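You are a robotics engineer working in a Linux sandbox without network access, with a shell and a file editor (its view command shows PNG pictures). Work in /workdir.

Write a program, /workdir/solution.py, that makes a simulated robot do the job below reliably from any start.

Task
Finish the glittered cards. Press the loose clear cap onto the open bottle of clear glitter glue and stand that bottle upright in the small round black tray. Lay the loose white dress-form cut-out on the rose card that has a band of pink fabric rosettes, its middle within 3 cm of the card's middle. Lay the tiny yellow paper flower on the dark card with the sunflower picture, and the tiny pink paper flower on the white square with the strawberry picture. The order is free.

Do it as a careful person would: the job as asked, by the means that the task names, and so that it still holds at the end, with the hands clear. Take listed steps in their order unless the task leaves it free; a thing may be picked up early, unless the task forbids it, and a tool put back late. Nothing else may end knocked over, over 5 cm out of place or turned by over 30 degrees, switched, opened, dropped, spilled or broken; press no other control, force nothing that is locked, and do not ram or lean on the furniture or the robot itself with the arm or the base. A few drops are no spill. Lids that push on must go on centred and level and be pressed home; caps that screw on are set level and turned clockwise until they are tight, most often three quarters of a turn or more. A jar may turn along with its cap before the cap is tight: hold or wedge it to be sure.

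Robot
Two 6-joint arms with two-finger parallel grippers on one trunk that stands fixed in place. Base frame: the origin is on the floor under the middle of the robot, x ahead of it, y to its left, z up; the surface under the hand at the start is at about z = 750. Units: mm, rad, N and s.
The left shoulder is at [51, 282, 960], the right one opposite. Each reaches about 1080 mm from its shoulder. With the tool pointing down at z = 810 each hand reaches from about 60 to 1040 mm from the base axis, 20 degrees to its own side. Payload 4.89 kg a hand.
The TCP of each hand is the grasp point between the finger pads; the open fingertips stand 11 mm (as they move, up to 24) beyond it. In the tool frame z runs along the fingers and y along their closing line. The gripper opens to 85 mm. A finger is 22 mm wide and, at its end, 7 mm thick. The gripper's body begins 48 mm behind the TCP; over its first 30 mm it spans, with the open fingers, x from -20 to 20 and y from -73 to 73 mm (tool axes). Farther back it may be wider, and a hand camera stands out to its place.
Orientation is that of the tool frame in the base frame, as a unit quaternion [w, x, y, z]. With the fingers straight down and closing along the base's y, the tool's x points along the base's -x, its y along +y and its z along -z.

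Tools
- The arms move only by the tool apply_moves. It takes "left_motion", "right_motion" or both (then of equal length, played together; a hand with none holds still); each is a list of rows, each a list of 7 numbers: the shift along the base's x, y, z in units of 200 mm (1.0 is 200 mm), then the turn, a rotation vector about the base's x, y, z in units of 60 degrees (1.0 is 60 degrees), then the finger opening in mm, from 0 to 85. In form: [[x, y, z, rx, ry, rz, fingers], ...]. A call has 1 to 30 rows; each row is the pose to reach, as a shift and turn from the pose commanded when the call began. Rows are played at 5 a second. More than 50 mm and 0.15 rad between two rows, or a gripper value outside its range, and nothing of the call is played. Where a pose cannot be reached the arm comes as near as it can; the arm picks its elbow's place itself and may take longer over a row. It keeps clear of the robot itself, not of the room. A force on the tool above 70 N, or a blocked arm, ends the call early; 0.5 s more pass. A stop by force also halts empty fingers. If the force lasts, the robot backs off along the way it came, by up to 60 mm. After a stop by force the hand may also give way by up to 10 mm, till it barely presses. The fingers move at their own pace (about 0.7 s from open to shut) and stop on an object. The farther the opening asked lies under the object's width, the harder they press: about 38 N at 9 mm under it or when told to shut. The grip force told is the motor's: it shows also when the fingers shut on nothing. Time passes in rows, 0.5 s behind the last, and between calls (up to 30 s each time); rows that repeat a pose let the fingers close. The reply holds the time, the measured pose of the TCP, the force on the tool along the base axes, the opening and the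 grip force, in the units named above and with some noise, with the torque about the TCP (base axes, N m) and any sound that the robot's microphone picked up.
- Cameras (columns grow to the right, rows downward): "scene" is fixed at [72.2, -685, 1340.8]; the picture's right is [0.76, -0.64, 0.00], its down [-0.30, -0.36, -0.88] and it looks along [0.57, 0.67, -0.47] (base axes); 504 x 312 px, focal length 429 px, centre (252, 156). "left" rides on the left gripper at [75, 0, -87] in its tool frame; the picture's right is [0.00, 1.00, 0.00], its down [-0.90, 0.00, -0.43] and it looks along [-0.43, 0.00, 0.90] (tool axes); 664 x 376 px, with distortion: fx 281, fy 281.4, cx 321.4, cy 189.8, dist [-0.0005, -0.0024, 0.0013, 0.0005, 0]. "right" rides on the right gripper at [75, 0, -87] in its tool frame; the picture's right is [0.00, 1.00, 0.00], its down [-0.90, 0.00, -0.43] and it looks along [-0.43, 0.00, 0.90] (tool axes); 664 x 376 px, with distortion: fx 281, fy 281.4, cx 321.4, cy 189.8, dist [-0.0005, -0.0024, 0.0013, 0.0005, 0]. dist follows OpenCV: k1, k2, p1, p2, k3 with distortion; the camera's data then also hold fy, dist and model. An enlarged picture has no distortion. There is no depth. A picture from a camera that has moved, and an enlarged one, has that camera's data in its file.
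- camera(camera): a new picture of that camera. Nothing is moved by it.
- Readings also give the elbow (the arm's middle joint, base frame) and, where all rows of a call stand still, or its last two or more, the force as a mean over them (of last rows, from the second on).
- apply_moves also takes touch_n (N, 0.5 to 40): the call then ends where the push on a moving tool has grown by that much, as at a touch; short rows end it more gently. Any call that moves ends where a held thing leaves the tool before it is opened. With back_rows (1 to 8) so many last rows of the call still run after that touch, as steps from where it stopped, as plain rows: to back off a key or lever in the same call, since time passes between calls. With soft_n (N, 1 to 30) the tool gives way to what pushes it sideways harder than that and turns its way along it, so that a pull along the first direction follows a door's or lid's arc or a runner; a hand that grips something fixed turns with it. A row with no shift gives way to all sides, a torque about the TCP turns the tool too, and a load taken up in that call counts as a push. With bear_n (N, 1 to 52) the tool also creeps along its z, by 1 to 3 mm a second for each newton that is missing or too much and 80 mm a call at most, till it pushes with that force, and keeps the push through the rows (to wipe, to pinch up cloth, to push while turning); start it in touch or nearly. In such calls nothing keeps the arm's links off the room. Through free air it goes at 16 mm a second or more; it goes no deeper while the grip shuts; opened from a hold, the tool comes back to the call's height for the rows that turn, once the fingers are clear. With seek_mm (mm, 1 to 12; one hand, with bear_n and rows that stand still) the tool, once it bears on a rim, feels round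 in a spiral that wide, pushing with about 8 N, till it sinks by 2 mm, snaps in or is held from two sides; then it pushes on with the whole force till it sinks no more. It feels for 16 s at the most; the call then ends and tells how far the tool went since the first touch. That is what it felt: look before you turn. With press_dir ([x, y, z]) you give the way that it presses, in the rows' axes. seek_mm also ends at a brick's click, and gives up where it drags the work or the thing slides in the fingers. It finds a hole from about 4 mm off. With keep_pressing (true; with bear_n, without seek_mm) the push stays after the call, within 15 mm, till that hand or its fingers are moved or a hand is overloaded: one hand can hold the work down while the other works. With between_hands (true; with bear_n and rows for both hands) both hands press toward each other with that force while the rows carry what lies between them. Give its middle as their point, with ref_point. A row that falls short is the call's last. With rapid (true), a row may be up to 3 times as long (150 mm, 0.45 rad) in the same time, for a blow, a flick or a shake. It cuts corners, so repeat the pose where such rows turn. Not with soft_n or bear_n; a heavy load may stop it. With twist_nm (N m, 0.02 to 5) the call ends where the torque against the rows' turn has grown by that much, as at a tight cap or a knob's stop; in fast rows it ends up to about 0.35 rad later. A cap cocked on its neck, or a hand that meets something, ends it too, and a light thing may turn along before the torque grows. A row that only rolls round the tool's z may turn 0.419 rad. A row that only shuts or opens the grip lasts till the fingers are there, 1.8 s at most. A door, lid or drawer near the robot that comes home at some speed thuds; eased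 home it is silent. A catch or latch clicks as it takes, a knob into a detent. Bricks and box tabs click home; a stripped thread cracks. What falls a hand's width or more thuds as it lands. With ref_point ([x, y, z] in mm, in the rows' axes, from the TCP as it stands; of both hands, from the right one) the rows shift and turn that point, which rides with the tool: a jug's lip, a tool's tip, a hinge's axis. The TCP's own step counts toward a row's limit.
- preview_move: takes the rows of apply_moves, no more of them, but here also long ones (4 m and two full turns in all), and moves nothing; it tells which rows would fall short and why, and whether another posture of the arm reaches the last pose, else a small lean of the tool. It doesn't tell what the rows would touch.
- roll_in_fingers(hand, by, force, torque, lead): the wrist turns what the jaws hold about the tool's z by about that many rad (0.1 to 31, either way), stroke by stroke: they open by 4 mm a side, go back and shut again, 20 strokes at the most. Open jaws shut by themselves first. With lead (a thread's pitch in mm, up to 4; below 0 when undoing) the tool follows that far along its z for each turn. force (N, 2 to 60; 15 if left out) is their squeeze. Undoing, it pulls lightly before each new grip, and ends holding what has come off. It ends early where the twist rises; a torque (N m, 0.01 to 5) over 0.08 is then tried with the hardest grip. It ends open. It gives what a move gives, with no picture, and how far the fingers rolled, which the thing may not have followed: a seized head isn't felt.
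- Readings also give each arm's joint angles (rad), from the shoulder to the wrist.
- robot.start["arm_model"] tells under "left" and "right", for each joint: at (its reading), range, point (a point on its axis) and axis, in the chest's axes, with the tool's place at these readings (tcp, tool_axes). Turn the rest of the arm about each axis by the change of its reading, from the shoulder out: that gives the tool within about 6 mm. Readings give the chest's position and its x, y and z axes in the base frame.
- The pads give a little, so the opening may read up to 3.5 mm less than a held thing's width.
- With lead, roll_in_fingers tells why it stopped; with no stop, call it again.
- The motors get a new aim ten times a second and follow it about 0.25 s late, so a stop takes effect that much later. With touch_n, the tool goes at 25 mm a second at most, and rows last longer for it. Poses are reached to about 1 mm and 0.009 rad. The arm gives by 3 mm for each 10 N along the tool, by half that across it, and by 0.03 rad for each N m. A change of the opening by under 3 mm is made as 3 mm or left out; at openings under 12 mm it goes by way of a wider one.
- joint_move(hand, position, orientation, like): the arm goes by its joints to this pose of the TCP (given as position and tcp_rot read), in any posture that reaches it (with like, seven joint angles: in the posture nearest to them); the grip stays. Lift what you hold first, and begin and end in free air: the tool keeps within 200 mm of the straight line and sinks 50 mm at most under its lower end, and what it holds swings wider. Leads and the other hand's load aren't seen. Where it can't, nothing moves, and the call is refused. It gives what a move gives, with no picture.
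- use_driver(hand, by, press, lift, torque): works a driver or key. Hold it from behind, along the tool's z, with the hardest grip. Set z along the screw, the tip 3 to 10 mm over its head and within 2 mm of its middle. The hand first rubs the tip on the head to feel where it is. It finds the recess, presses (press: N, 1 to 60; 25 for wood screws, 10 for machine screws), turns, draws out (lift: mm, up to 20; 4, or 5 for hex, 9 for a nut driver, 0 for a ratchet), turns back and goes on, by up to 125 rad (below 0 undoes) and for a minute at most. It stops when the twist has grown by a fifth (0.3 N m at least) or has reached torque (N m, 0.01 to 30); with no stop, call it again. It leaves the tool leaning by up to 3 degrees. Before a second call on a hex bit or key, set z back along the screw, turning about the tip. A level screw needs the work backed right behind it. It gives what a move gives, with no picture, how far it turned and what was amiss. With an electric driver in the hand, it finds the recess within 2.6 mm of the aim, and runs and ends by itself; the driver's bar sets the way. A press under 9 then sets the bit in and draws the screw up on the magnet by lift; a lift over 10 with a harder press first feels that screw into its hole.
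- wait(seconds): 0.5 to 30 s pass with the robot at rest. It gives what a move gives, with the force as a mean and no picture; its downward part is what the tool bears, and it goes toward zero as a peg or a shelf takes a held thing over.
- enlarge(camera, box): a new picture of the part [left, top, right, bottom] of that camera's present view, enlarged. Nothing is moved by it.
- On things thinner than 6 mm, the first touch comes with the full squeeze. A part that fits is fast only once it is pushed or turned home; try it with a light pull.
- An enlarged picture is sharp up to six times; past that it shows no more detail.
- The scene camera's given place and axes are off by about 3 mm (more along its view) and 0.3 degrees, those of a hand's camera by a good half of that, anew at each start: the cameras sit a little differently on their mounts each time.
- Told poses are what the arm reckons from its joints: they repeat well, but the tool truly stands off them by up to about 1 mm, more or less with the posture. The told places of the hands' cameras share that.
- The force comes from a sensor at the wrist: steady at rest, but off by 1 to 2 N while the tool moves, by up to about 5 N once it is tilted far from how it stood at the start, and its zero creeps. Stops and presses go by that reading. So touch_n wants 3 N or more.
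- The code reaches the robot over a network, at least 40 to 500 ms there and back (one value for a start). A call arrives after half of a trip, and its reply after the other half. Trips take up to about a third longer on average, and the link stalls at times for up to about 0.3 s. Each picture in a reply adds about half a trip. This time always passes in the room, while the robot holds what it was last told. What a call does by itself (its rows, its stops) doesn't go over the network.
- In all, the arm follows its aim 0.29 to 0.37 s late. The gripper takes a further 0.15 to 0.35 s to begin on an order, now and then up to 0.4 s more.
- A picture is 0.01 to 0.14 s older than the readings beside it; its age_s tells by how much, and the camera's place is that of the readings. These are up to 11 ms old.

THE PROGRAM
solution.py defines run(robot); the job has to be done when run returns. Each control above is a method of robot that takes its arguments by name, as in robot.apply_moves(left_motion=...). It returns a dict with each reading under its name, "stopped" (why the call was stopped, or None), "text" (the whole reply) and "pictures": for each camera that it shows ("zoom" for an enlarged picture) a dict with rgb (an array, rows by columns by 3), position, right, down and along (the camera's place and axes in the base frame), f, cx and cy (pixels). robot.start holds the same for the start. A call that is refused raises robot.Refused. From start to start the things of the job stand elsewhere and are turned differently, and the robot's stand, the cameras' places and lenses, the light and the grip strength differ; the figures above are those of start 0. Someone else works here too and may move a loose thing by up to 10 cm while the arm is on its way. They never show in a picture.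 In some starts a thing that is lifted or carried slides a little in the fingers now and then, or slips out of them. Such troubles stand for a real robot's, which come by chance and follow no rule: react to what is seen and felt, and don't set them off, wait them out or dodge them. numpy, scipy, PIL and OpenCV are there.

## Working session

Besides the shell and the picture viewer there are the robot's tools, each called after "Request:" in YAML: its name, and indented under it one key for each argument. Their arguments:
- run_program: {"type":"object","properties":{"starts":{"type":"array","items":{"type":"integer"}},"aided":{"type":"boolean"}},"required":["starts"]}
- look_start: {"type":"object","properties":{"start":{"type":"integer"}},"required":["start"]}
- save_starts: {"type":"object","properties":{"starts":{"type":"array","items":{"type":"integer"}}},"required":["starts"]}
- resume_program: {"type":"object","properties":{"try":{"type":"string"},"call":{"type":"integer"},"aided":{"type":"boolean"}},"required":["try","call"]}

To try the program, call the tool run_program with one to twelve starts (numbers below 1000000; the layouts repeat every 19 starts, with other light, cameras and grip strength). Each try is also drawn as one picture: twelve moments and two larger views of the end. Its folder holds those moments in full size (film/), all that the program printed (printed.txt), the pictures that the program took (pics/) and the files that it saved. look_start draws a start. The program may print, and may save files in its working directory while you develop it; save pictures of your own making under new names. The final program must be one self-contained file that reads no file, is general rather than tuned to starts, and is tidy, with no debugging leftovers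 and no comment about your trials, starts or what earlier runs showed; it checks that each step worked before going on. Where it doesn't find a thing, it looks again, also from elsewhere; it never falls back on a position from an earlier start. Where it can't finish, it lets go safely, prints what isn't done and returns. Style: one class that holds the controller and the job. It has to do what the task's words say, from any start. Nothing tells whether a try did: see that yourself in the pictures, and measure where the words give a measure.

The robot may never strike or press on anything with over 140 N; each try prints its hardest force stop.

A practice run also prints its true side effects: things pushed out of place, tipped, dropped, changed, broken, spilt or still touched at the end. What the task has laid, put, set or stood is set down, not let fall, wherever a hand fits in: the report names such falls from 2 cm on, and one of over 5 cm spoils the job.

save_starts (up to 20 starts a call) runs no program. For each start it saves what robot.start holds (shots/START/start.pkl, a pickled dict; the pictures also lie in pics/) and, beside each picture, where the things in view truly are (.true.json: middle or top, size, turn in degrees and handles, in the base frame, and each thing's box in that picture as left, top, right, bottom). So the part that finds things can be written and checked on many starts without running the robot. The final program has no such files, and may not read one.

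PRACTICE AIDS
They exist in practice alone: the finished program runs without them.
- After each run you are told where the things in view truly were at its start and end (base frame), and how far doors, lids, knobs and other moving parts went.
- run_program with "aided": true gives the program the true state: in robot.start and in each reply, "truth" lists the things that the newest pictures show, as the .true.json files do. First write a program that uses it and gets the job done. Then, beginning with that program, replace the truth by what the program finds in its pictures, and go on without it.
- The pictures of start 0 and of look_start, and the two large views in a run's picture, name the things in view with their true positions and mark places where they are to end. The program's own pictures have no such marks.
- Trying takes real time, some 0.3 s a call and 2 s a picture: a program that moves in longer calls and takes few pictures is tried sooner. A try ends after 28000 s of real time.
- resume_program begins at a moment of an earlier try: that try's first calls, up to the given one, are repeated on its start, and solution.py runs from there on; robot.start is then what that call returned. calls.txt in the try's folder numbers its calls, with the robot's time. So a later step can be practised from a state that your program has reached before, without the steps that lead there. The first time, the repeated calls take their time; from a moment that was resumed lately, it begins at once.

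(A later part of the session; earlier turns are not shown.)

Request:
run_program:
  starts: [60,61,62,63,64,65,66,67,68,69]
  aided: false

```text
start 60: the program ran to its end; ended at 309 s after 148 calls; force stops 0; side effects: none; picture: runs/041_start60/film.png
truly, at the start (base frame, mm): glitter glue bottle middle [467.0, -186.0, 791.0], turned -174.0 degrees; paint tray top [784.0, 167.0, 757.0], turned -90.0 degrees; chipboard dress form middle [438.0, 80.0, 752.0], turned -90.0 degrees; paper flower middle [480.0, -20.0, 753.0], turned -90.0 degrees; sunflower card middle [658.0, -99.0, 751.0], turned -92.0 degrees; paper flower middle [380.0, -20.0, 753.0], turned -90.0 degrees; strawberry card topper middle [776.0, -184.0, 750.0], turned -100.0 degrees; glitter glue cap middle [788.0, -325.0, 826.0], turned -102.0 degrees; glitter glue cap middle [800.0, -385.0, 826.0], turned -102.0 degrees; paper pad middle [564.0, 246.0, 752.0], turned -109.0 degrees; glitter glue bottle middle [788.0, -325.0, 791.0], turned -102.0 degrees; coloured pencil middle [678.0, -321.0, 753.0], turned -168.0 degrees; glitter glue bottle middle [800.0, -385.0, 791.0], turned -102.0 degrees; card kit pack middle [612.0, 271.0, 756.0], turned -109.0 degrees; old card front middle [605.0, -415.0, 750.0], turned -94.0 degrees; blush rosette middle [722.0, 240.0, 786.0]
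truly, at the end (base frame, mm): glitter glue bottle middle [784.0, 166.0, 798.0], turned -172.0 degrees; paint tray top [784.0, 167.0, 757.0], turned -90.0 degrees; chipboard dress form middle [735.0, 13.0, 762.0], turned -75.0 degrees; rose card middle [726.0, 28.0, 758.0], turned -74.0 degrees; paper flower middle [656.0, -101.0, 755.0], turned -90.0 degrees; sunflower card middle [658.0, -99.0, 751.0], turned -91.0 degrees; paper flower middle [775.0, -184.0, 753.0], turned -90.0 degrees; strawberry card topper middle [776.0, -184.0, 750.0], turned -100.0 degrees; glitter glue cap middle [788.0, -325.0, 826.0], turned -102.0 degrees; glitter glue cap middle [800.0, -385.0, 826.0], turned -102.0 degrees; paper pad middle [564.0, 246.0, 752.0], turned -110.0 degrees; glitter glue bottle middle [788.0, -325.0, 791.0], turned -102.0 degrees; coloured pencil middle [678.0, -321.0, 753.0], turned -168.0 degrees; glitter glue bottle middle [800.0, -385.0, 791.0], turned -102.0 degrees; card kit pack middle [612.0, 271.0, 756.0], turned -110.0 degrees; old card front middle [605.0, -415.0, 750.0], turned -94.0 degrees
truly, parts that move: punch lever turns from 0 (shut) to 20 (open) degrees: -0 at the start, -0 to -0 on the way, -0 at the end; punch ram slides from 0 (shut) to 16 (open) mm: -0 at the start, -0 to -0 on the way, -0 at the end; control key slides from 0 (shut) to 3 (open) mm: -0 at the start, -0 to -0 on the way, -0 at the end; fn key slides from 0 (shut) to 3 (open) mm: -0 at the start, -0 to -0 on the way, -0 at the end; shift key slides from 0 (shut) to 3 (open) mm: -0 at the start, -0 to -0 on the way, -0 at the end; scale on key slides from 0 (shut) to 1 (open) mm: -0 at the start, -0 to -0 on the way, -0 at the end; front flap turns from 0 (shut) to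 175 (open) degrees: -0 at the start, -0 to -0 on the way, -0 at the end; scale tare key slides from 0 (shut) to 1 (open) mm: -0 at the start, -0 to -0 on the way, -0 at the end

start 61: the program ran to its end; ended at 319 s after 163 calls; force stops 0; side effects: none; picture: runs/041_start61/film.png
truly, at the start (base frame, mm): glitter glue bottle middle [322.0, -160.0, 791.0], turned 71.0 degrees; paint tray top [784.0, 167.0, 757.0], turned -90.0 degrees; chipboard dress form middle [438.0, 80.0, 752.0], turned -90.0 degrees; paper flower middle [480.0, -20.0, 753.0], turned -90.0 degrees; sunflower card middle [658.0, -99.0, 751.0], turned -92.0 degrees; paper flower middle [380.0, -20.0, 753.0], turned -90.0 degrees; strawberry card topper middle [776.0, -184.0, 750.0], turned -100.0 degrees; chiffon rosette middle [516.0, -270.0, 755.0]; chiffon rosette middle [508.0, -331.0, 755.0]; glitter glue cap middle [400.0, -200.0, 760.0], turned -90.0 degrees; old card front middle [605.0, -415.0, 750.0], turned -94.0 degrees; coloured pencil middle [678.0, -321.0, 753.0], turned -168.0 degrees; glitter glue cap middle [788.0, -325.0, 826.0], turned -102.0 degrees; sealed kraft envelope middle [659.0, -111.0, 750.0], turned -92.0 degrees; glitter glue cap middle [800.0, -385.0, 826.0], turned -102.0 degrees; glitter glue bottle middle [788.0, -325.0, 791.0], turned -102.0 degrees
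truly, at the end (base frame, mm): glitter glue bottle middle [781.0, 165.0, 798.0], turned 71.0 degrees; paint tray top [784.0, 167.0, 757.0], turned -90.0 degrees; chipboard dress form middle [738.0, 13.0, 763.0], turned -75.0 degrees; rose card middle [726.0, 28.0, 758.0], turned -74.0 degrees; paper flower middle [656.0, -100.0, 755.0], turned -90.0 degrees; sunflower card middle [658.0, -100.0, 751.0], turned -92.0 degrees; paper flower middle [776.0, -186.0, 754.0], turned -90.0 degrees; strawberry card topper middle [776.0, -184.0, 750.0], turned -100.0 degrees; chiffon rosette middle [516.0, -270.0, 755.0]; chiffon rosette middle [508.0, -331.0, 755.0]; old card front middle [605.0, -415.0, 750.0], turned -94.0 degrees; coloured pencil middle [678.0, -321.0, 753.0], turned -168.0 degrees; glitter glue cap middle [788.0, -325.0, 826.0], turned -102.0 degrees; sealed kraft envelope middle [659.0, -111.0, 750.0], turned -92.0 degrees; glitter glue cap middle [800.0, -385.0, 826.0], turned -102.0 degrees; glitter glue bottle middle [788.0, -325.0, 791.0], turned -102.0 degrees
truly, parts that move: punch lever turns from 0 (shut) to 20 (open) degrees: -0 at the start, -0 to -0 on the way, -0 at the end; punch ram slides from 0 (shut) to 16 (open) mm: -0 at the start, -0 to -0 on the way, -0 at the end; control key slides from 0 (shut) to 3 (open) mm: -0 at the start, -0 to -0 on the way, -0 at the end; fn key slides from 0 (shut) to 3 (open) mm: -0 at the start, -0 to -0 on the way, -0 at the end; shift key slides from 0 (shut) to 3 (open) mm: -0 at the start, -0 to -0 on the way, -0 at the end; scale on key slides from 0 (shut) to 1 (open) mm: -0 at the start, -0 to -0 on the way, -0 at the end; front flap turns from 0 (shut) to 175 (open) degrees: -0 at the start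, -0 to -0 on the way, -0 at the end; scale tare key slides from 0 (shut) to 1 (open) mm: -0 at the start, -0 to -0 on the way, -0 at the end
Setback: the dress form slipped out of the fingers.

start 62: the program ran to its end; ended at 350 s after 164 calls; force stops 0; side effects: none; picture: runs/041_start62/film.png
truly, at the start (base frame, mm): glitter glue bottle middle [414.0, -372.0, 791.0], turned 169.0 degrees; paint tray top [834.0, 67.0, 757.0], turned -90.0 degrees; chipboard dress form middle [488.0, -20.0, 752.0], turned -90.0 degrees; rose card middle [775.0, -72.0, 758.0], turned -74.0 degrees; paper flower middle [530.0, -120.0, 753.0], turned -90.0 degrees; sunflower card middle [708.0, -199.0, 751.0], turned -92.0 degrees; paper flower middle [430.0, -120.0, 753.0], turned -90.0 degrees; strawberry card topper middle [826.0, -284.0, 750.0], turned -100.0 degrees; old card front middle [655.0, -515.0, 750.0], turned -94.0 degrees; chiffon rosette middle [558.0, -431.0, 755.0]; chiffon rosette middle [566.0, -370.0, 755.0]; chiffon ribbon middle [562.0, -698.0, 750.0], its own corners [[534.0, -586.0, 750.0], [534.0, -808.0, 751.0], [584.0, -811.0, 750.0], [584.0, -588.0, 750.0]], 100% lying open; card blank middle [720.0, -635.0, 750.0], turned -87.0 degrees; coloured pencil middle [728.0, -421.0, 753.0], turned -168.0 degrees; paper pad middle [614.0, 146.0, 752.0], turned -110.0 degrees; glitter glue cap middle [850.0, -485.0, 826.0], turned -102.0 degrees
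truly, at the end (base frame, mm): glitter glue bottle middle [833.0, 67.0, 798.0], turned 170.0 degrees; paint tray top [834.0, 67.0, 757.0], turned -90.0 degrees; chipboard dress form middle [786.0, -86.0, 762.0], turned -75.0 degrees; rose card middle [776.0, -72.0, 758.0], turned -74.0 degrees; paper flower middle [706.0, -200.0, 755.0], turned -90.0 degrees; sunflower card middle [708.0, -199.0, 751.0], turned -92.0 degrees; paper flower middle [826.0, -283.0, 753.0], turned -90.0 degrees; strawberry card topper middle [826.0, -284.0, 750.0], turned -100.0 degrees; old card front middle [655.0, -515.0, 750.0], turned -94.0 degrees; chiffon rosette middle [558.0, -431.0, 755.0]; chiffon rosette middle [566.0, -370.0, 755.0]; chiffon ribbon middle [562.0, -698.0, 750.0], its own corners [[534.0, -586.0, 750.0], [534.0, -808.0, 751.0], [584.0, -811.0, 750.0], [584.0, -588.0, 750.0]], 100% lying open; card blank middle [720.0, -635.0, 750.0], turned -87.0 degrees; coloured pencil middle [728.0, -421.0, 753.0], turned -168.0 degrees; paper pad middle [614.0, 146.0, 752.0], turned -110.0 degrees; glitter glue cap middle [850.0, -485.0, 826.0], turned -102.0 degrees
truly, parts that move: punch lever turns from 0 (shut) to 20 (open) degrees: -0 at the start, -0 to -0 on the way, -0 at the end; punch ram slides from 0 (shut) to 16 (open) mm: -0 at the start, -0 to -0 on the way, -0 at the end; front flap turns from 0 (shut) to 175 (open) degrees: -0 at the start, -0 to -0 on the way, -0 at the end; control key slides from 0 (shut) to 3 (open) mm: -0 at the start, -0 to -0 on the way, -0 at the end; fn key slides from 0 (shut) to 3 (open) mm: -0 at the start, -0 to -0 on the way, -0 at the end; shift key slides from 0 (shut) to 3 (open) mm: -0 at the start, -0 to -0 on the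 way, -0 at the end; scale on key slides from 0 (shut) to 1 (open) mm: -0 at the start, -0 to -0 on the way, -0 at the end; caps lock key slides from 0 (shut) to 3 (open) mm: -0 at the start, -0 to -0 on the way, -0 at the end

start 63: the program ran to its end; ended at 356 s after 148 calls; force stops 0; side effects: none; picture: runs/041_start63/film.png
truly, at the start (base frame, mm): glitter glue bottle middle [464.0, -351.0, 791.0], turned 151.0 degrees; paint tray top [784.0, 117.0, 757.0], turned -90.0 degrees; chipboard dress form middle [438.0, 30.0, 752.0], turned -90.0 degrees; rose card middle [725.0, -22.0, 758.0], turned -74.0 degrees; paper flower middle [480.0, -70.0, 753.0], turned -90.0 degrees; sunflower card middle [658.0, -149.0, 751.0], turned -92.0 degrees; strawberry card topper middle [776.0, -234.0, 750.0], turned -100.0 degrees; paper pad middle [564.0, 196.0, 752.0], turned -109.0 degrees; left trim rosette middle [661.0, -1.0, 760.0]; card kit pack middle [612.0, 221.0, 756.0], turned -109.0 degrees; blush rosette middle [722.0, 190.0, 786.0]; chipboard tag middle [710.0, 127.0, 756.0], turned -90.0 degrees; powder jar lid middle [728.0, 180.0, 776.0], turned -90.0 degrees; middle trim rosette middle [671.0, -37.0, 761.0]; cream rosette middle [686.0, 223.0, 767.0]; chipboard ring middle [725.0, 113.0, 756.0], turned -90.0 degrees
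truly, at the end (base frame, mm): glitter glue bottle middle [784.0, 118.0, 798.0], turned 151.0 degrees; paint tray top [784.0, 117.0, 757.0], turned -90.0 degrees; chipboard dress form middle [737.0, -36.0, 763.0], turned -76.0 degrees; rose card middle [725.0, -21.0, 758.0], turned -74.0 degrees; paper flower middle [658.0, -150.0, 755.0], turned -89.0 degrees; sunflower card middle [658.0, -149.0, 751.0], turned -92.0 degrees; paper flower middle [775.0, -234.0, 753.0], turned -90.0 degrees; strawberry card topper middle [776.0, -234.0, 750.0], turned -100.0 degrees; paper pad middle [564.0, 196.0, 752.0], turned -110.0 degrees; left trim rosette middle [661.0, -1.0, 760.0]; card kit pack middle [612.0, 221.0, 756.0], turned -109.0 degrees; blush rosette middle [722.0, 190.0, 786.0]; chipboard tag middle [710.0, 127.0, 756.0], turned -90.0 degrees; powder jar lid middle [728.0, 180.0, 776.0], turned -90.0 degrees; middle trim rosette middle [671.0, -37.0, 761.0]; cream rosette middle [686.0, 223.0, 767.0]
truly, parts that move: punch lever turns from 0 (shut) to 20 (open) degrees: -0 at the start, -0 to -0 on the way, -0 at the end; punch ram slides from 0 (shut) to 16 (open) mm: -0 at the start, -0 to -0 on the way, -0 at the end; control key slides from 0 (shut) to 3 (open) mm: -0 at the start, -0 to -0 on the way, -0 at the end; fn key slides from 0 (shut) to 3 (open) mm: -0 at the start, -0 to -0 on the way, -0 at the end; shift key slides from 0 (shut) to 3 (open) mm: -0 at the start, -0 to -0 on the way, -0 at the end; scale on key slides from 0 (shut) to 1 (open) mm: -0 at the start, -0 to -0 on the way, -0 at the end; front flap turns from 0 (shut) to 175 (open) degrees: -0 at the start, -0 to -0 on the way, -0 at the end; caps lock key slides from 0 (shut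) to 3 (open) mm: -0 at the start, -0 to -0 on the way, -0 at the end

start 64: the program ran to its end; ended at 363 s after 178 calls; force stops 0; side effects: none; picture: runs/041_start64/film.png
truly, at the start (base frame, mm): glitter glue bottle middle [376.0, -86.0, 791.0], turned 180.0 degrees; paint tray top [784.0, 167.0, 757.0], turned -90.0 degrees; chipboard dress form middle [438.0, 80.0, 752.0], turned -90.0 degrees; paper flower middle [480.0, -20.0, 753.0], turned -90.0 degrees; sunflower card middle [658.0, -99.0, 751.0], turned -92.0 degrees; strawberry card topper middle [776.0, -184.0, 750.0], turned -100.0 degrees; blush rosette middle [722.0, 240.0, 786.0]; powder jar lid middle [728.0, 230.0, 776.0], turned -90.0 degrees; chipboard tag middle [710.0, 176.0, 756.0], turned -90.0 degrees; cream rosette middle [686.0, 273.0, 767.0]; embossing powder jar middle [728.0, 230.0, 766.0], turned -90.0 degrees; chipboard ring middle [725.0, 163.0, 756.0], turned -90.0 degrees; card kit pack middle [612.0, 271.0, 756.0], turned -110.0 degrees; paper pad middle [564.0, 246.0, 752.0], turned -110.0 degrees; craft plate middle [732.0, 219.0, 752.0], turned -57.0 degrees; left trim rosette middle [661.0, 49.0, 760.0]
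truly, at the end (base frame, mm): glitter glue bottle middle [783.0, 167.0, 798.0], turned -120.0 degrees; paint tray top [784.0, 167.0, 757.0], turned -90.0 degrees; chipboard dress form middle [738.0, 12.0, 763.0], turned -74.0 degrees; rose card middle [726.0, 28.0, 758.0], turned -74.0 degrees; paper flower middle [659.0, -101.0, 755.0], turned -89.0 degrees; sunflower card middle [659.0, -100.0, 751.0], turned -92.0 degrees; paper flower middle [776.0, -183.0, 753.0], turned -53.0 degrees; strawberry card topper middle [776.0, -184.0, 750.0], turned -100.0 degrees; glitter glue cap middle [783.0, 167.0, 832.0], turned -60.0 degrees; blush rosette middle [722.0, 240.0, 786.0]; powder jar lid middle [728.0, 230.0, 776.0], turned -90.0 degrees; chipboard tag middle [710.0, 176.0, 756.0], turned -90.0 degrees; cream rosette middle [686.0, 273.0, 767.0]; embossing powder jar middle [728.0, 230.0, 766.0], turned -90.0 degrees; chipboard ring middle [725.0, 163.0, 756.0], turned -90.0 degrees; card kit pack middle [612.0, 271.0, 756.0], turned -110.0 degrees
truly, parts that move: punch lever turns from 0 (shut) to 20 (open) degrees: -0 at the start, -0 to -0 on the way, -0 at the end; punch ram slides from 0 (shut) to 16 (open) mm: -0 at the start, -0 to -0 on the way, -0 at the end; front flap turns from 0 (shut) to 175 (open) degrees: -0 at the start, -0 to -0 on the way, -0 at the end; control key slides from 0 (shut) to 3 (open) mm: -0 at the start, -0 to -0 on the way, -0 at the end; shift key slides from 0 (shut) to 3 (open) mm: -0 at the start, -0 to -0 on the way, -0 at the end; fn key slides from 0 (shut) to 3 (open) mm: -0 at the start, -0 to -0 on the way, -0 at the end; caps lock key slides from 0 (shut) to 3 (open) mm: -0 at the start, -0 to -0 on the way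, -0 at the end; scale on key slides from 0 (shut) to 1 (open) mm: -0 at the start, -0 to -0 on the way, -0 at the end
Setback: the pink flower slipped out of the fingers.
Setback: the pink flower slipped out of the fingers.

start 65: the program ran to its end; ended at 355 s after 178 calls; force stops 0; side effects: none; picture: runs/041_start65/film.png
truly, at the start (base frame, mm): glitter glue bottle middle [312.0, -228.0, 791.0], turned -91.0 degrees; paint tray top [834.0, 217.0, 757.0], turned -90.0 degrees; chipboard dress form middle [488.0, 130.0, 752.0], turned -90.0 degrees; rose card middle [775.0, 78.0, 758.0], turned -74.0 degrees; paper flower middle [530.0, 30.0, 753.0], turned -90.0 degrees; sunflower card middle [708.0, -49.0, 751.0], turned -92.0 degrees; paper flower middle [430.0, 30.0, 753.0], turned -90.0 degrees; strawberry card topper middle [826.0, -134.0, 750.0], turned -100.0 degrees; glitter glue cap middle [838.0, -275.0, 826.0], turned -102.0 degrees; coloured pencil middle [728.0, -271.0, 753.0], turned -168.0 degrees; glitter glue cap middle [850.0, -335.0, 826.0], turned -102.0 degrees; chiffon rosette middle [558.0, -281.0, 755.0]; chiffon rosette middle [566.0, -220.0, 755.0]; old card front middle [655.0, -365.0, 750.0], turned -94.0 degrees; glitter glue bottle middle [838.0, -275.0, 791.0], turned -102.0 degrees; glitter glue bottle middle [850.0, -335.0, 791.0], turned -102.0 degrees
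truly, at the end (base frame, mm): glitter glue bottle middle [832.0, 217.0, 798.0], turned -97.0 degrees; paint tray top [834.0, 217.0, 757.0], turned -90.0 degrees; chipboard dress form middle [788.0, 62.0, 763.0], turned -76.0 degrees; rose card middle [776.0, 78.0, 758.0], turned -74.0 degrees; paper flower middle [708.0, -50.0, 755.0], turned -65.0 degrees; sunflower card middle [708.0, -52.0, 751.0], turned -92.0 degrees; paper flower middle [825.0, -135.0, 753.0], turned -90.0 degrees; strawberry card topper middle [826.0, -134.0, 750.0], turned -100.0 degrees; glitter glue cap middle [838.0, -275.0, 826.0], turned -102.0 degrees; coloured pencil middle [728.0, -271.0, 753.0], turned -168.0 degrees; glitter glue cap middle [850.0, -335.0, 826.0], turned -102.0 degrees; chiffon rosette middle [558.0, -281.0, 755.0]; chiffon rosette middle [566.0, -220.0, 755.0]; old card front middle [655.0, -365.0, 750.0], turned -94.0 degrees; glitter glue bottle middle [838.0, -275.0, 791.0], turned -102.0 degrees; glitter glue bottle middle [850.0, -335.0, 791.0], turned -102.0 degrees
truly, parts that move: punch lever turns from 0 (shut) to 20 (open) degrees: -0 at the start, -0 to -0 on the way, -0 at the end; punch ram slides from 0 (shut) to 16 (open) mm: -0 at the start, -0 to -0 on the way, -0 at the end; control key slides from 0 (shut) to 3 (open) mm: -0 at the start, -0 to -0 on the way, -0 at the end; fn key slides from 0 (shut) to 3 (open) mm: -0 at the start, -0 to -0 on the way, -0 at the end; shift key slides from 0 (shut) to 3 (open) mm: -0 at the start, -0 to -0 on the way, -0 at the end; scale on key slides from 0 (shut) to 1 (open) mm: -0 at the start, -0 to -0 on the way, -0 at the end; front flap turns from 0 (shut) to 175 (open) degrees: -0 at the start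, -0 to -0 on the way, -0 at the end; scale tare key slides from 0 (shut) to 1 (open) mm: -0 at the start, -0 to -0 on the way, -0 at the end
Setback: the dress form slipped out of the fingers.
Setback: the yellow flower slipped out of the fingers.

start 66: the program ran to its end; ended at 360 s after 172 calls; force stops 0; side effects: none; picture: runs/041_start66/film.png
truly, at the start (base frame, mm): glitter glue bottle middle [459.0, 133.0, 791.0], turned -54.0 degrees; paint tray top [834.0, 267.0, 757.0], turned -90.0 degrees; chipboard dress form middle [488.0, 180.0, 752.0], turned -90.0 degrees; rose card middle [776.0, 128.0, 758.0], turned -74.0 degrees; paper flower middle [530.0, 80.0, 753.0], turned -90.0 degrees; sunflower card middle [708.0, 1.0, 751.0], turned -92.0 degrees; paper flower middle [430.0, 80.0, 753.0], turned -90.0 degrees; strawberry card topper middle [826.0, -84.0, 750.0], turned -100.0 degrees; glitter glue cap middle [838.0, -225.0, 826.0], turned -102.0 degrees; coloured pencil middle [728.0, -221.0, 753.0], turned -168.0 degrees; chiffon rosette middle [566.0, -170.0, 755.0]; glitter glue cap middle [850.0, -285.0, 826.0], turned -102.0 degrees; chiffon rosette middle [558.0, -231.0, 755.0]; old card front middle [655.0, -315.0, 750.0], turned -94.0 degrees; glitter glue bottle middle [838.0, -225.0, 791.0], turned -102.0 degrees; punch lever middle [668.0, 525.0, 806.0], turned to -0.0 degrees (shut 0.0, open 20.0)
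truly, at the end (base frame, mm): glitter glue bottle middle [832.0, 267.0, 798.0], turned -99.0 degrees; paint tray top [834.0, 267.0, 757.0], turned -90.0 degrees; chipboard dress form middle [786.0, 113.0, 762.0], turned -76.0 degrees; rose card middle [776.0, 128.0, 758.0], turned -74.0 degrees; paper flower middle [709.0, -3.0, 755.0], turned -69.0 degrees; sunflower card middle [708.0, 0.0, 751.0], turned -92.0 degrees; paper flower middle [825.0, -87.0, 753.0], turned -90.0 degrees; strawberry card topper middle [826.0, -84.0, 750.0], turned -100.0 degrees; glitter glue cap middle [838.0, -225.0, 826.0], turned -102.0 degrees; coloured pencil middle [728.0, -221.0, 753.0], turned -168.0 degrees; glitter glue cap middle [850.0, -285.0, 826.0], turned -102.0 degrees; chiffon rosette middle [566.0, -170.0, 755.0]; chiffon rosette middle [558.0, -231.0, 755.0]; old card front middle [655.0, -315.0, 750.0], turned -94.0 degrees; glitter glue bottle middle [838.0, -225.0, 791.0], turned -102.0 degrees; punch lever middle [668.0, 525.0, 806.0], turned to -0.0 degrees (shut 0.0, open 20.0)
truly, parts that move: punch lever turns from 0 (shut) to 20 (open) degrees: -0 at the start, -0 to -0 on the way, -0 at the end; punch ram slides from 0 (shut) to 16 (open) mm: -0 at the start, -0 to -0 on the way, -0 at the end; front flap turns from 0 (shut) to 175 (open) degrees: -0 at the start, -0 to -0 on the way, -0 at the end; control key slides from 0 (shut) to 3 (open) mm: -0 at the start, -0 to -0 on the way, -0 at the end; fn key slides from 0 (shut) to 3 (open) mm: -0 at the start, -0 to -0 on the way, -0 at the end; shift key slides from 0 (shut) to 3 (open) mm: -0 at the start, -0 to -0 on the way, -0 at the end; scale tare key slides from 0 (shut) to 1 (open) mm: -0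 at the start, -0 to -0 on the way, -0 at the end; space key slides from 0 (shut) to 3 (open) mm: -0 at the start, -0 to -0 on the way, -0 at the end
Setback: the cap slipped out of the fingers.
Setback: the yellow flower slipped out of the fingers.

start 67: the program ran to its end; ended at 351 s after 152 calls; force stops 0; side effects: none; picture: runs/041_start67/film.png
truly, at the start (base frame, mm): glitter glue bottle middle [543.0, -112.0, 791.0], turned -145.0 degrees; paint tray top [884.0, 67.0, 757.0], turned -90.0 degrees; chipboard dress form middle [538.0, -20.0, 752.0], turned -90.0 degrees; paper flower middle [580.0, -120.0, 753.0], turned -90.0 degrees; sunflower card middle [758.0, -199.0, 751.0], turned -92.0 degrees; paper flower middle [480.0, -120.0, 753.0], turned -90.0 degrees; strawberry card topper middle [876.0, -284.0, 750.0], turned -100.0 degrees; paper pad middle [664.0, 146.0, 752.0], turned -110.0 degrees; card kit pack middle [712.0, 171.0, 756.0], turned -110.0 degrees; glitter glue cap middle [888.0, -425.0, 826.0], turned -102.0 degrees; chiffon rosette middle [616.0, -370.0, 755.0]; chiffon rosette middle [608.0, -431.0, 755.0]; punch lever middle [718.0, 325.0, 806.0], turned to -0.0 degrees (shut 0.0, open 20.0); coloured pencil middle [778.0, -421.0, 753.0], turned -168.0 degrees; glitter glue cap middle [900.0, -485.0, 826.0], turned -102.0 degrees; cream rosette middle [786.0, 173.0, 767.0]
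truly, at the end (base frame, mm): glitter glue bottle middle [882.0, 66.0, 798.0], turned -134.0 degrees; paint tray top [884.0, 67.0, 757.0], turned -90.0 degrees; chipboard dress form middle [835.0, -87.0, 762.0], turned -75.0 degrees; rose card middle [826.0, -72.0, 758.0], turned -74.0 degrees; paper flower middle [757.0, -201.0, 755.0], turned -90.0 degrees; sunflower card middle [758.0, -199.0, 751.0], turned -92.0 degrees; paper flower middle [877.0, -285.0, 753.0], turned -90.0 degrees; strawberry card topper middle [876.0, -284.0, 750.0], turned -100.0 degrees; paper pad middle [664.0, 146.0, 752.0], turned -110.0 degrees; card kit pack middle [712.0, 171.0, 756.0], turned -110.0 degrees; glitter glue cap middle [888.0, -425.0, 826.0], turned -102.0 degrees; chiffon rosette middle [616.0, -370.0, 755.0]; chiffon rosette middle [608.0, -431.0, 755.0]; punch lever middle [718.0, 325.0, 806.0], turned to -0.0 degrees (shut 0.0, open 20.0); coloured pencil middle [778.0, -421.0, 753.0], turned -168.0 degrees; glitter glue cap middle [900.0, -485.0, 826.0], turned -102.0 degrees
truly, parts that move: punch lever turns from 0 (shut) to 20 (open) degrees: -0 at the start, -0 to -0 on the way, -0 at the end; punch ram slides from 0 (shut) to 16 (open) mm: -0 at the start, -0 to -0 on the way, -0 at the end; front flap turns from 0 (shut) to 175 (open) degrees: -0 at the start, -0 to -0 on the way, -0 at the end; control key slides from 0 (shut) to 3 (open) mm: -0 at the start, -0 to -0 on the way, -0 at the end; fn key slides from 0 (shut) to 3 (open) mm: -0 at the start, -0 to -0 on the way, -0 at the end; shift key slides from 0 (shut) to 3 (open) mm: -0 at the start, -0 to -0 on the way, -0 at the end; scale tare key slides from 0 (shut) to 1 (open) mm: -0 at the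 start, -0 to -0 on the way, -0 at the end; space key slides from 0 (shut) to 3 (open) mm: -0 at the start, -0 to -0 on the way, -0 at the end

start 68: the program ran to its end; ended at 321 s after 148 calls; force stops 0; side effects: none; picture: runs/041_start68/film.png
truly, at the start (base frame, mm): glitter glue bottle middle [349.0, -202.0, 791.0], turned 176.0 degrees; paint tray top [784.0, 267.0, 757.0], turned -90.0 degrees; chipboard dress form middle [438.0, 180.0, 752.0], turned -90.0 degrees; rose card middle [725.0, 128.0, 758.0], turned -74.0 degrees; paper flower middle [480.0, 80.0, 753.0], turned -90.0 degrees; sunflower card middle [658.0, 1.0, 751.0], turned -92.0 degrees; paper flower middle [380.0, 80.0, 753.0], turned -90.0 degrees; strawberry card topper middle [776.0, -84.0, 750.0], turned -100.0 degrees; blush rosette middle [722.0, 340.0, 786.0]; cream rosette middle [686.0, 373.0, 767.0]; powder jar lid middle [728.0, 330.0, 776.0], turned -90.0 degrees; card kit pack middle [612.0, 371.0, 756.0], turned -109.0 degrees; punch lever middle [618.0, 525.0, 806.0], turned to -0.0 degrees (shut 0.0, open 20.0); embossing powder jar middle [728.0, 330.0, 766.0], turned -90.0 degrees; paper pad middle [564.0, 346.0, 752.0], turned -109.0 degrees; chipboard tag middle [710.0, 277.0, 756.0], turned -90.0 degrees
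truly, at the end (base frame, mm): glitter glue bottle middle [783.0, 267.0, 798.0], turned 175.0 degrees; paint tray top [784.0, 267.0, 757.0], turned -90.0 degrees; chipboard dress form middle [739.0, 114.0, 763.0], turned -74.0 degrees; paper flower middle [658.0, -2.0, 755.0], turned -90.0 degrees; sunflower card middle [658.0, 1.0, 751.0], turned -91.0 degrees; paper flower middle [775.0, -85.0, 753.0], turned -89.0 degrees; strawberry card topper middle [776.0, -84.0, 750.0], turned -100.0 degrees; blush rosette middle [722.0, 340.0, 786.0]; glitter glue cap middle [783.0, 267.0, 832.0], turned -106.0 degrees; cream rosette middle [686.0, 373.0, 767.0]; powder jar lid middle [728.0, 330.0, 776.0], turned -90.0 degrees; card kit pack middle [612.0, 371.0, 756.0], turned -110.0 degrees; punch lever middle [618.0, 525.0, 806.0], turned to -0.0 degrees (shut 0.0, open 20.0); embossing powder jar middle [728.0, 330.0, 766.0], turned -90.0 degrees; paper pad middle [564.0, 346.0, 752.0], turned -110.0 degrees; chipboard tag middle [710.0, 277.0, 756.0], turned -90.0 degrees
truly, parts that move: punch lever turns from 0 (shut) to 20 (open) degrees: -0 at the start, -0 to -0 on the way, -0 at the end; punch ram slides from 0 (shut) to 16 (open) mm: -0 at the start, -0 to -0 on the way, -0 at the end; control key slides from 0 (shut) to 3 (open) mm: -0 at the start, -0 to -0 on the way, -0 at the end; fn key slides from 0 (shut) to 3 (open) mm: -0 at the start, -0 to -0 on the way, -0 at the end; shift key slides from 0 (shut) to 3 (open) mm: -0 at the start, -0 to -0 on the way, -0 at the end; scale on key slides from 0 (shut) to 1 (open) mm: -0 at the start, -0 to -0 on the way, -0 at the end; caps lock key slides from 0 (shut) to 3 (open) mm: -0 at the start, -0 to -0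 on the way, -0 at the end; front flap turns from 0 (shut) to 175 (open) degrees: -0 at the start, -0 to -0 on the way, -0 at the end

start 69: the program ran to its end; ended at 331 s after 179 calls; force stops 0; side effects: none; picture: runs/041_start69/film.png
truly, at the start (base frame, mm): glitter glue bottle middle [404.0, -261.0, 791.0], turned 107.0 degrees; paint tray top [784.0, 267.0, 757.0], turned -90.0 degrees; chipboard dress form middle [438.0, 180.0, 752.0], turned -90.0 degrees; paper flower middle [480.0, 80.0, 753.0], turned -90.0 degrees; sunflower card middle [658.0, 1.0, 751.0], turned -92.0 degrees; paper flower middle [380.0, 80.0, 753.0], turned -90.0 degrees; strawberry card topper middle [776.0, -84.0, 750.0], turned -100.0 degrees; paper pad middle [564.0, 346.0, 752.0], turned -110.0 degrees; card kit pack middle [612.0, 371.0, 756.0], turned -110.0 degrees; blush rosette middle [722.0, 340.0, 786.0]; cream rosette middle [686.0, 373.0, 767.0]; powder jar lid middle [728.0, 330.0, 776.0], turned -90.0 degrees; punch lever middle [618.0, 525.0, 806.0], turned to -0.0 degrees (shut 0.0, open 20.0); chipboard tag middle [710.0, 276.0, 756.0], turned -90.0 degrees; embossing powder jar middle [728.0, 330.0, 766.0], turned -90.0 degrees; chipboard ring middle [725.0, 263.0, 756.0], turned -90.0 degrees
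truly, at the end (base frame, mm): glitter glue bottle middle [783.0, 267.0, 798.0], turned 102.0 degrees; paint tray top [784.0, 267.0, 757.0], turned -90.0 degrees; chipboard dress form middle [734.0, 111.0, 762.0], turned -75.0 degrees; rose card middle [726.0, 128.0, 758.0], turned -74.0 degrees; paper flower middle [657.0, -1.0, 755.0], turned -90.0 degrees; sunflower card middle [658.0, 0.0, 751.0], turned -92.0 degrees; paper flower middle [776.0, -85.0, 753.0], turned -90.0 degrees; strawberry card topper middle [776.0, -84.0, 750.0], turned -100.0 degrees; paper pad middle [564.0, 346.0, 752.0], turned -110.0 degrees; card kit pack middle [612.0, 371.0, 756.0], turned -110.0 degrees; blush rosette middle [722.0, 340.0, 786.0]; cream rosette middle [686.0, 373.0, 767.0]; glitter glue cap middle [783.0, 267.0, 832.0], turned -95.0 degrees; powder jar lid middle [728.0, 330.0, 776.0], turned -90.0 degrees; chipboard tag middle [710.0, 276.0, 756.0], turned -90.0 degrees; embossing powder jar middle [728.0, 330.0, 766.0], turned -90.0 degrees
truly, parts that move: punch lever turns from 0 (shut) to 20 (open) degrees: -0 at the start, -0 to -0 on the way, -0 at the end; punch ram slides from 0 (shut) to 16 (open) mm: -0 at the start, -0 to -0 on the way, -0 at the end; control key slides from 0 (shut) to 3 (open) mm: -0 at the start, -0 to -0 on the way, -0 at the end; shift key slides from 0 (shut) to 3 (open) mm: -0 at the start, -0 to -0 on the way, -0 at the end; fn key slides from 0 (shut) to 3 (open) mm: -0 at the start, -0 to -0 on the way, -0 at the end; caps lock key slides from 0 (shut) to 3 (open) mm: -0 at the start, -0 to -0 on the way, -0 at the end; scale on key slides from 0 (shut) to 1 (open) mm: -0 at the start, -0 to -0 on the way, -0 at the end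; front flap turns from 0 (shut) to 175 (open) degrees: -0 at the start, -0 to -0 on the way, -0 at the end
Setback: the bottle slipped out of the fingers.
```

```bash
cd /workdir && cmp main.py solution.py && md5sum solution.py && wc -l solution.py && ls runs | tail -12 && ls runs/041_start60 runs/041_start60/pics | tail -80; cat mont.py
```

```text
4d761ff95aa426513eaf30af7f121068  solution.py
907 solution.py
040_start1046
040_start1056
041_start60
041_start61
041_start62
041_start63
041_start64
041_start65
041_start66
041_start67
041_start68
041_start69
printed.txt
solution.py

runs/041_start60/pics:
000_left.json
000_left.png
000_right.json
000_right.png
000_scene.json
000_scene.png
005_left.json
005_left.png
008_right.json
008_right.png
011_left.json
011_left.png
014_right.json
014_right.png
019_zoom.json
019_zoom.png
022_zoom.json
022_zoom.png
024_zoom.json
024_zoom.png
035_zoom.json
035_zoom.png
037_zoom.json
037_zoom.png
053_zoom.json
053_zoom.png
055_zoom.json
055_zoom.png
065_zoom.json
065_zoom.png
073_zoom.json
073_zoom.png
075_zoom.json
075_zoom.png
077_zoom.json
077_zoom.png
080_zoom.json
080_zoom.png
090_zoom.json
090_zoom.png
098_zoom.json
098_zoom.png
100_zoom.json
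100_zoom.png
106_zoom.json
106_zoom.png
108_zoom.json
108_zoom.png
125_zoom.json
125_zoom.png
127_zoom.json
127_zoom.png
129_zoom.json
129_zoom.png
131_zoom.json
131_zoom.png
147_zoom.json
147_zoom.png
149_zoom.json
149_zoom.png
155_zoom.json
155_zoom.png
157_zoom.json
157_zoom.png
160_zoom.json
160_zoom.png
162_zoom.json
162_zoom.png
168_zoom.json
168_zoom.png
170_zoom.json
170_zoom.png
172_zoom.json
172_zoom.png
174_zoom.json
174_zoom.png
import sys,glob
from PIL import Image,ImageDraw
def mont(files,out,cols=2,scale=1):
    ims=[Image.open(f).convert('RGB') for f in files]
    ims=[i.resize((int(i.width*scale),int(i.height*scale)),Image.LANCZOS) if scale!=1 else i for i in ims]
    w=max(i.width for i in ims);h=max(i.height for i in ims)
    M=Image.new('RGB',(w*cols,h*((len(ims)+cols-1)//cols)))
    for k,(i,f) in enumerate(zip(ims,files)):
        M.paste(i,(k%cols*w,k//cols*h));ImageDraw.Draw(M).text((k%cols*w+3,k//cols*h+2),'/'.join(f.split('/')[-3:]),fill=(0,255,0))
    M.save(out)
if __name__=='__main__':
    mont(sys.argv[4:],sys.argv[1],int(sys.argv[2]),float(sys.argv[3]))
```

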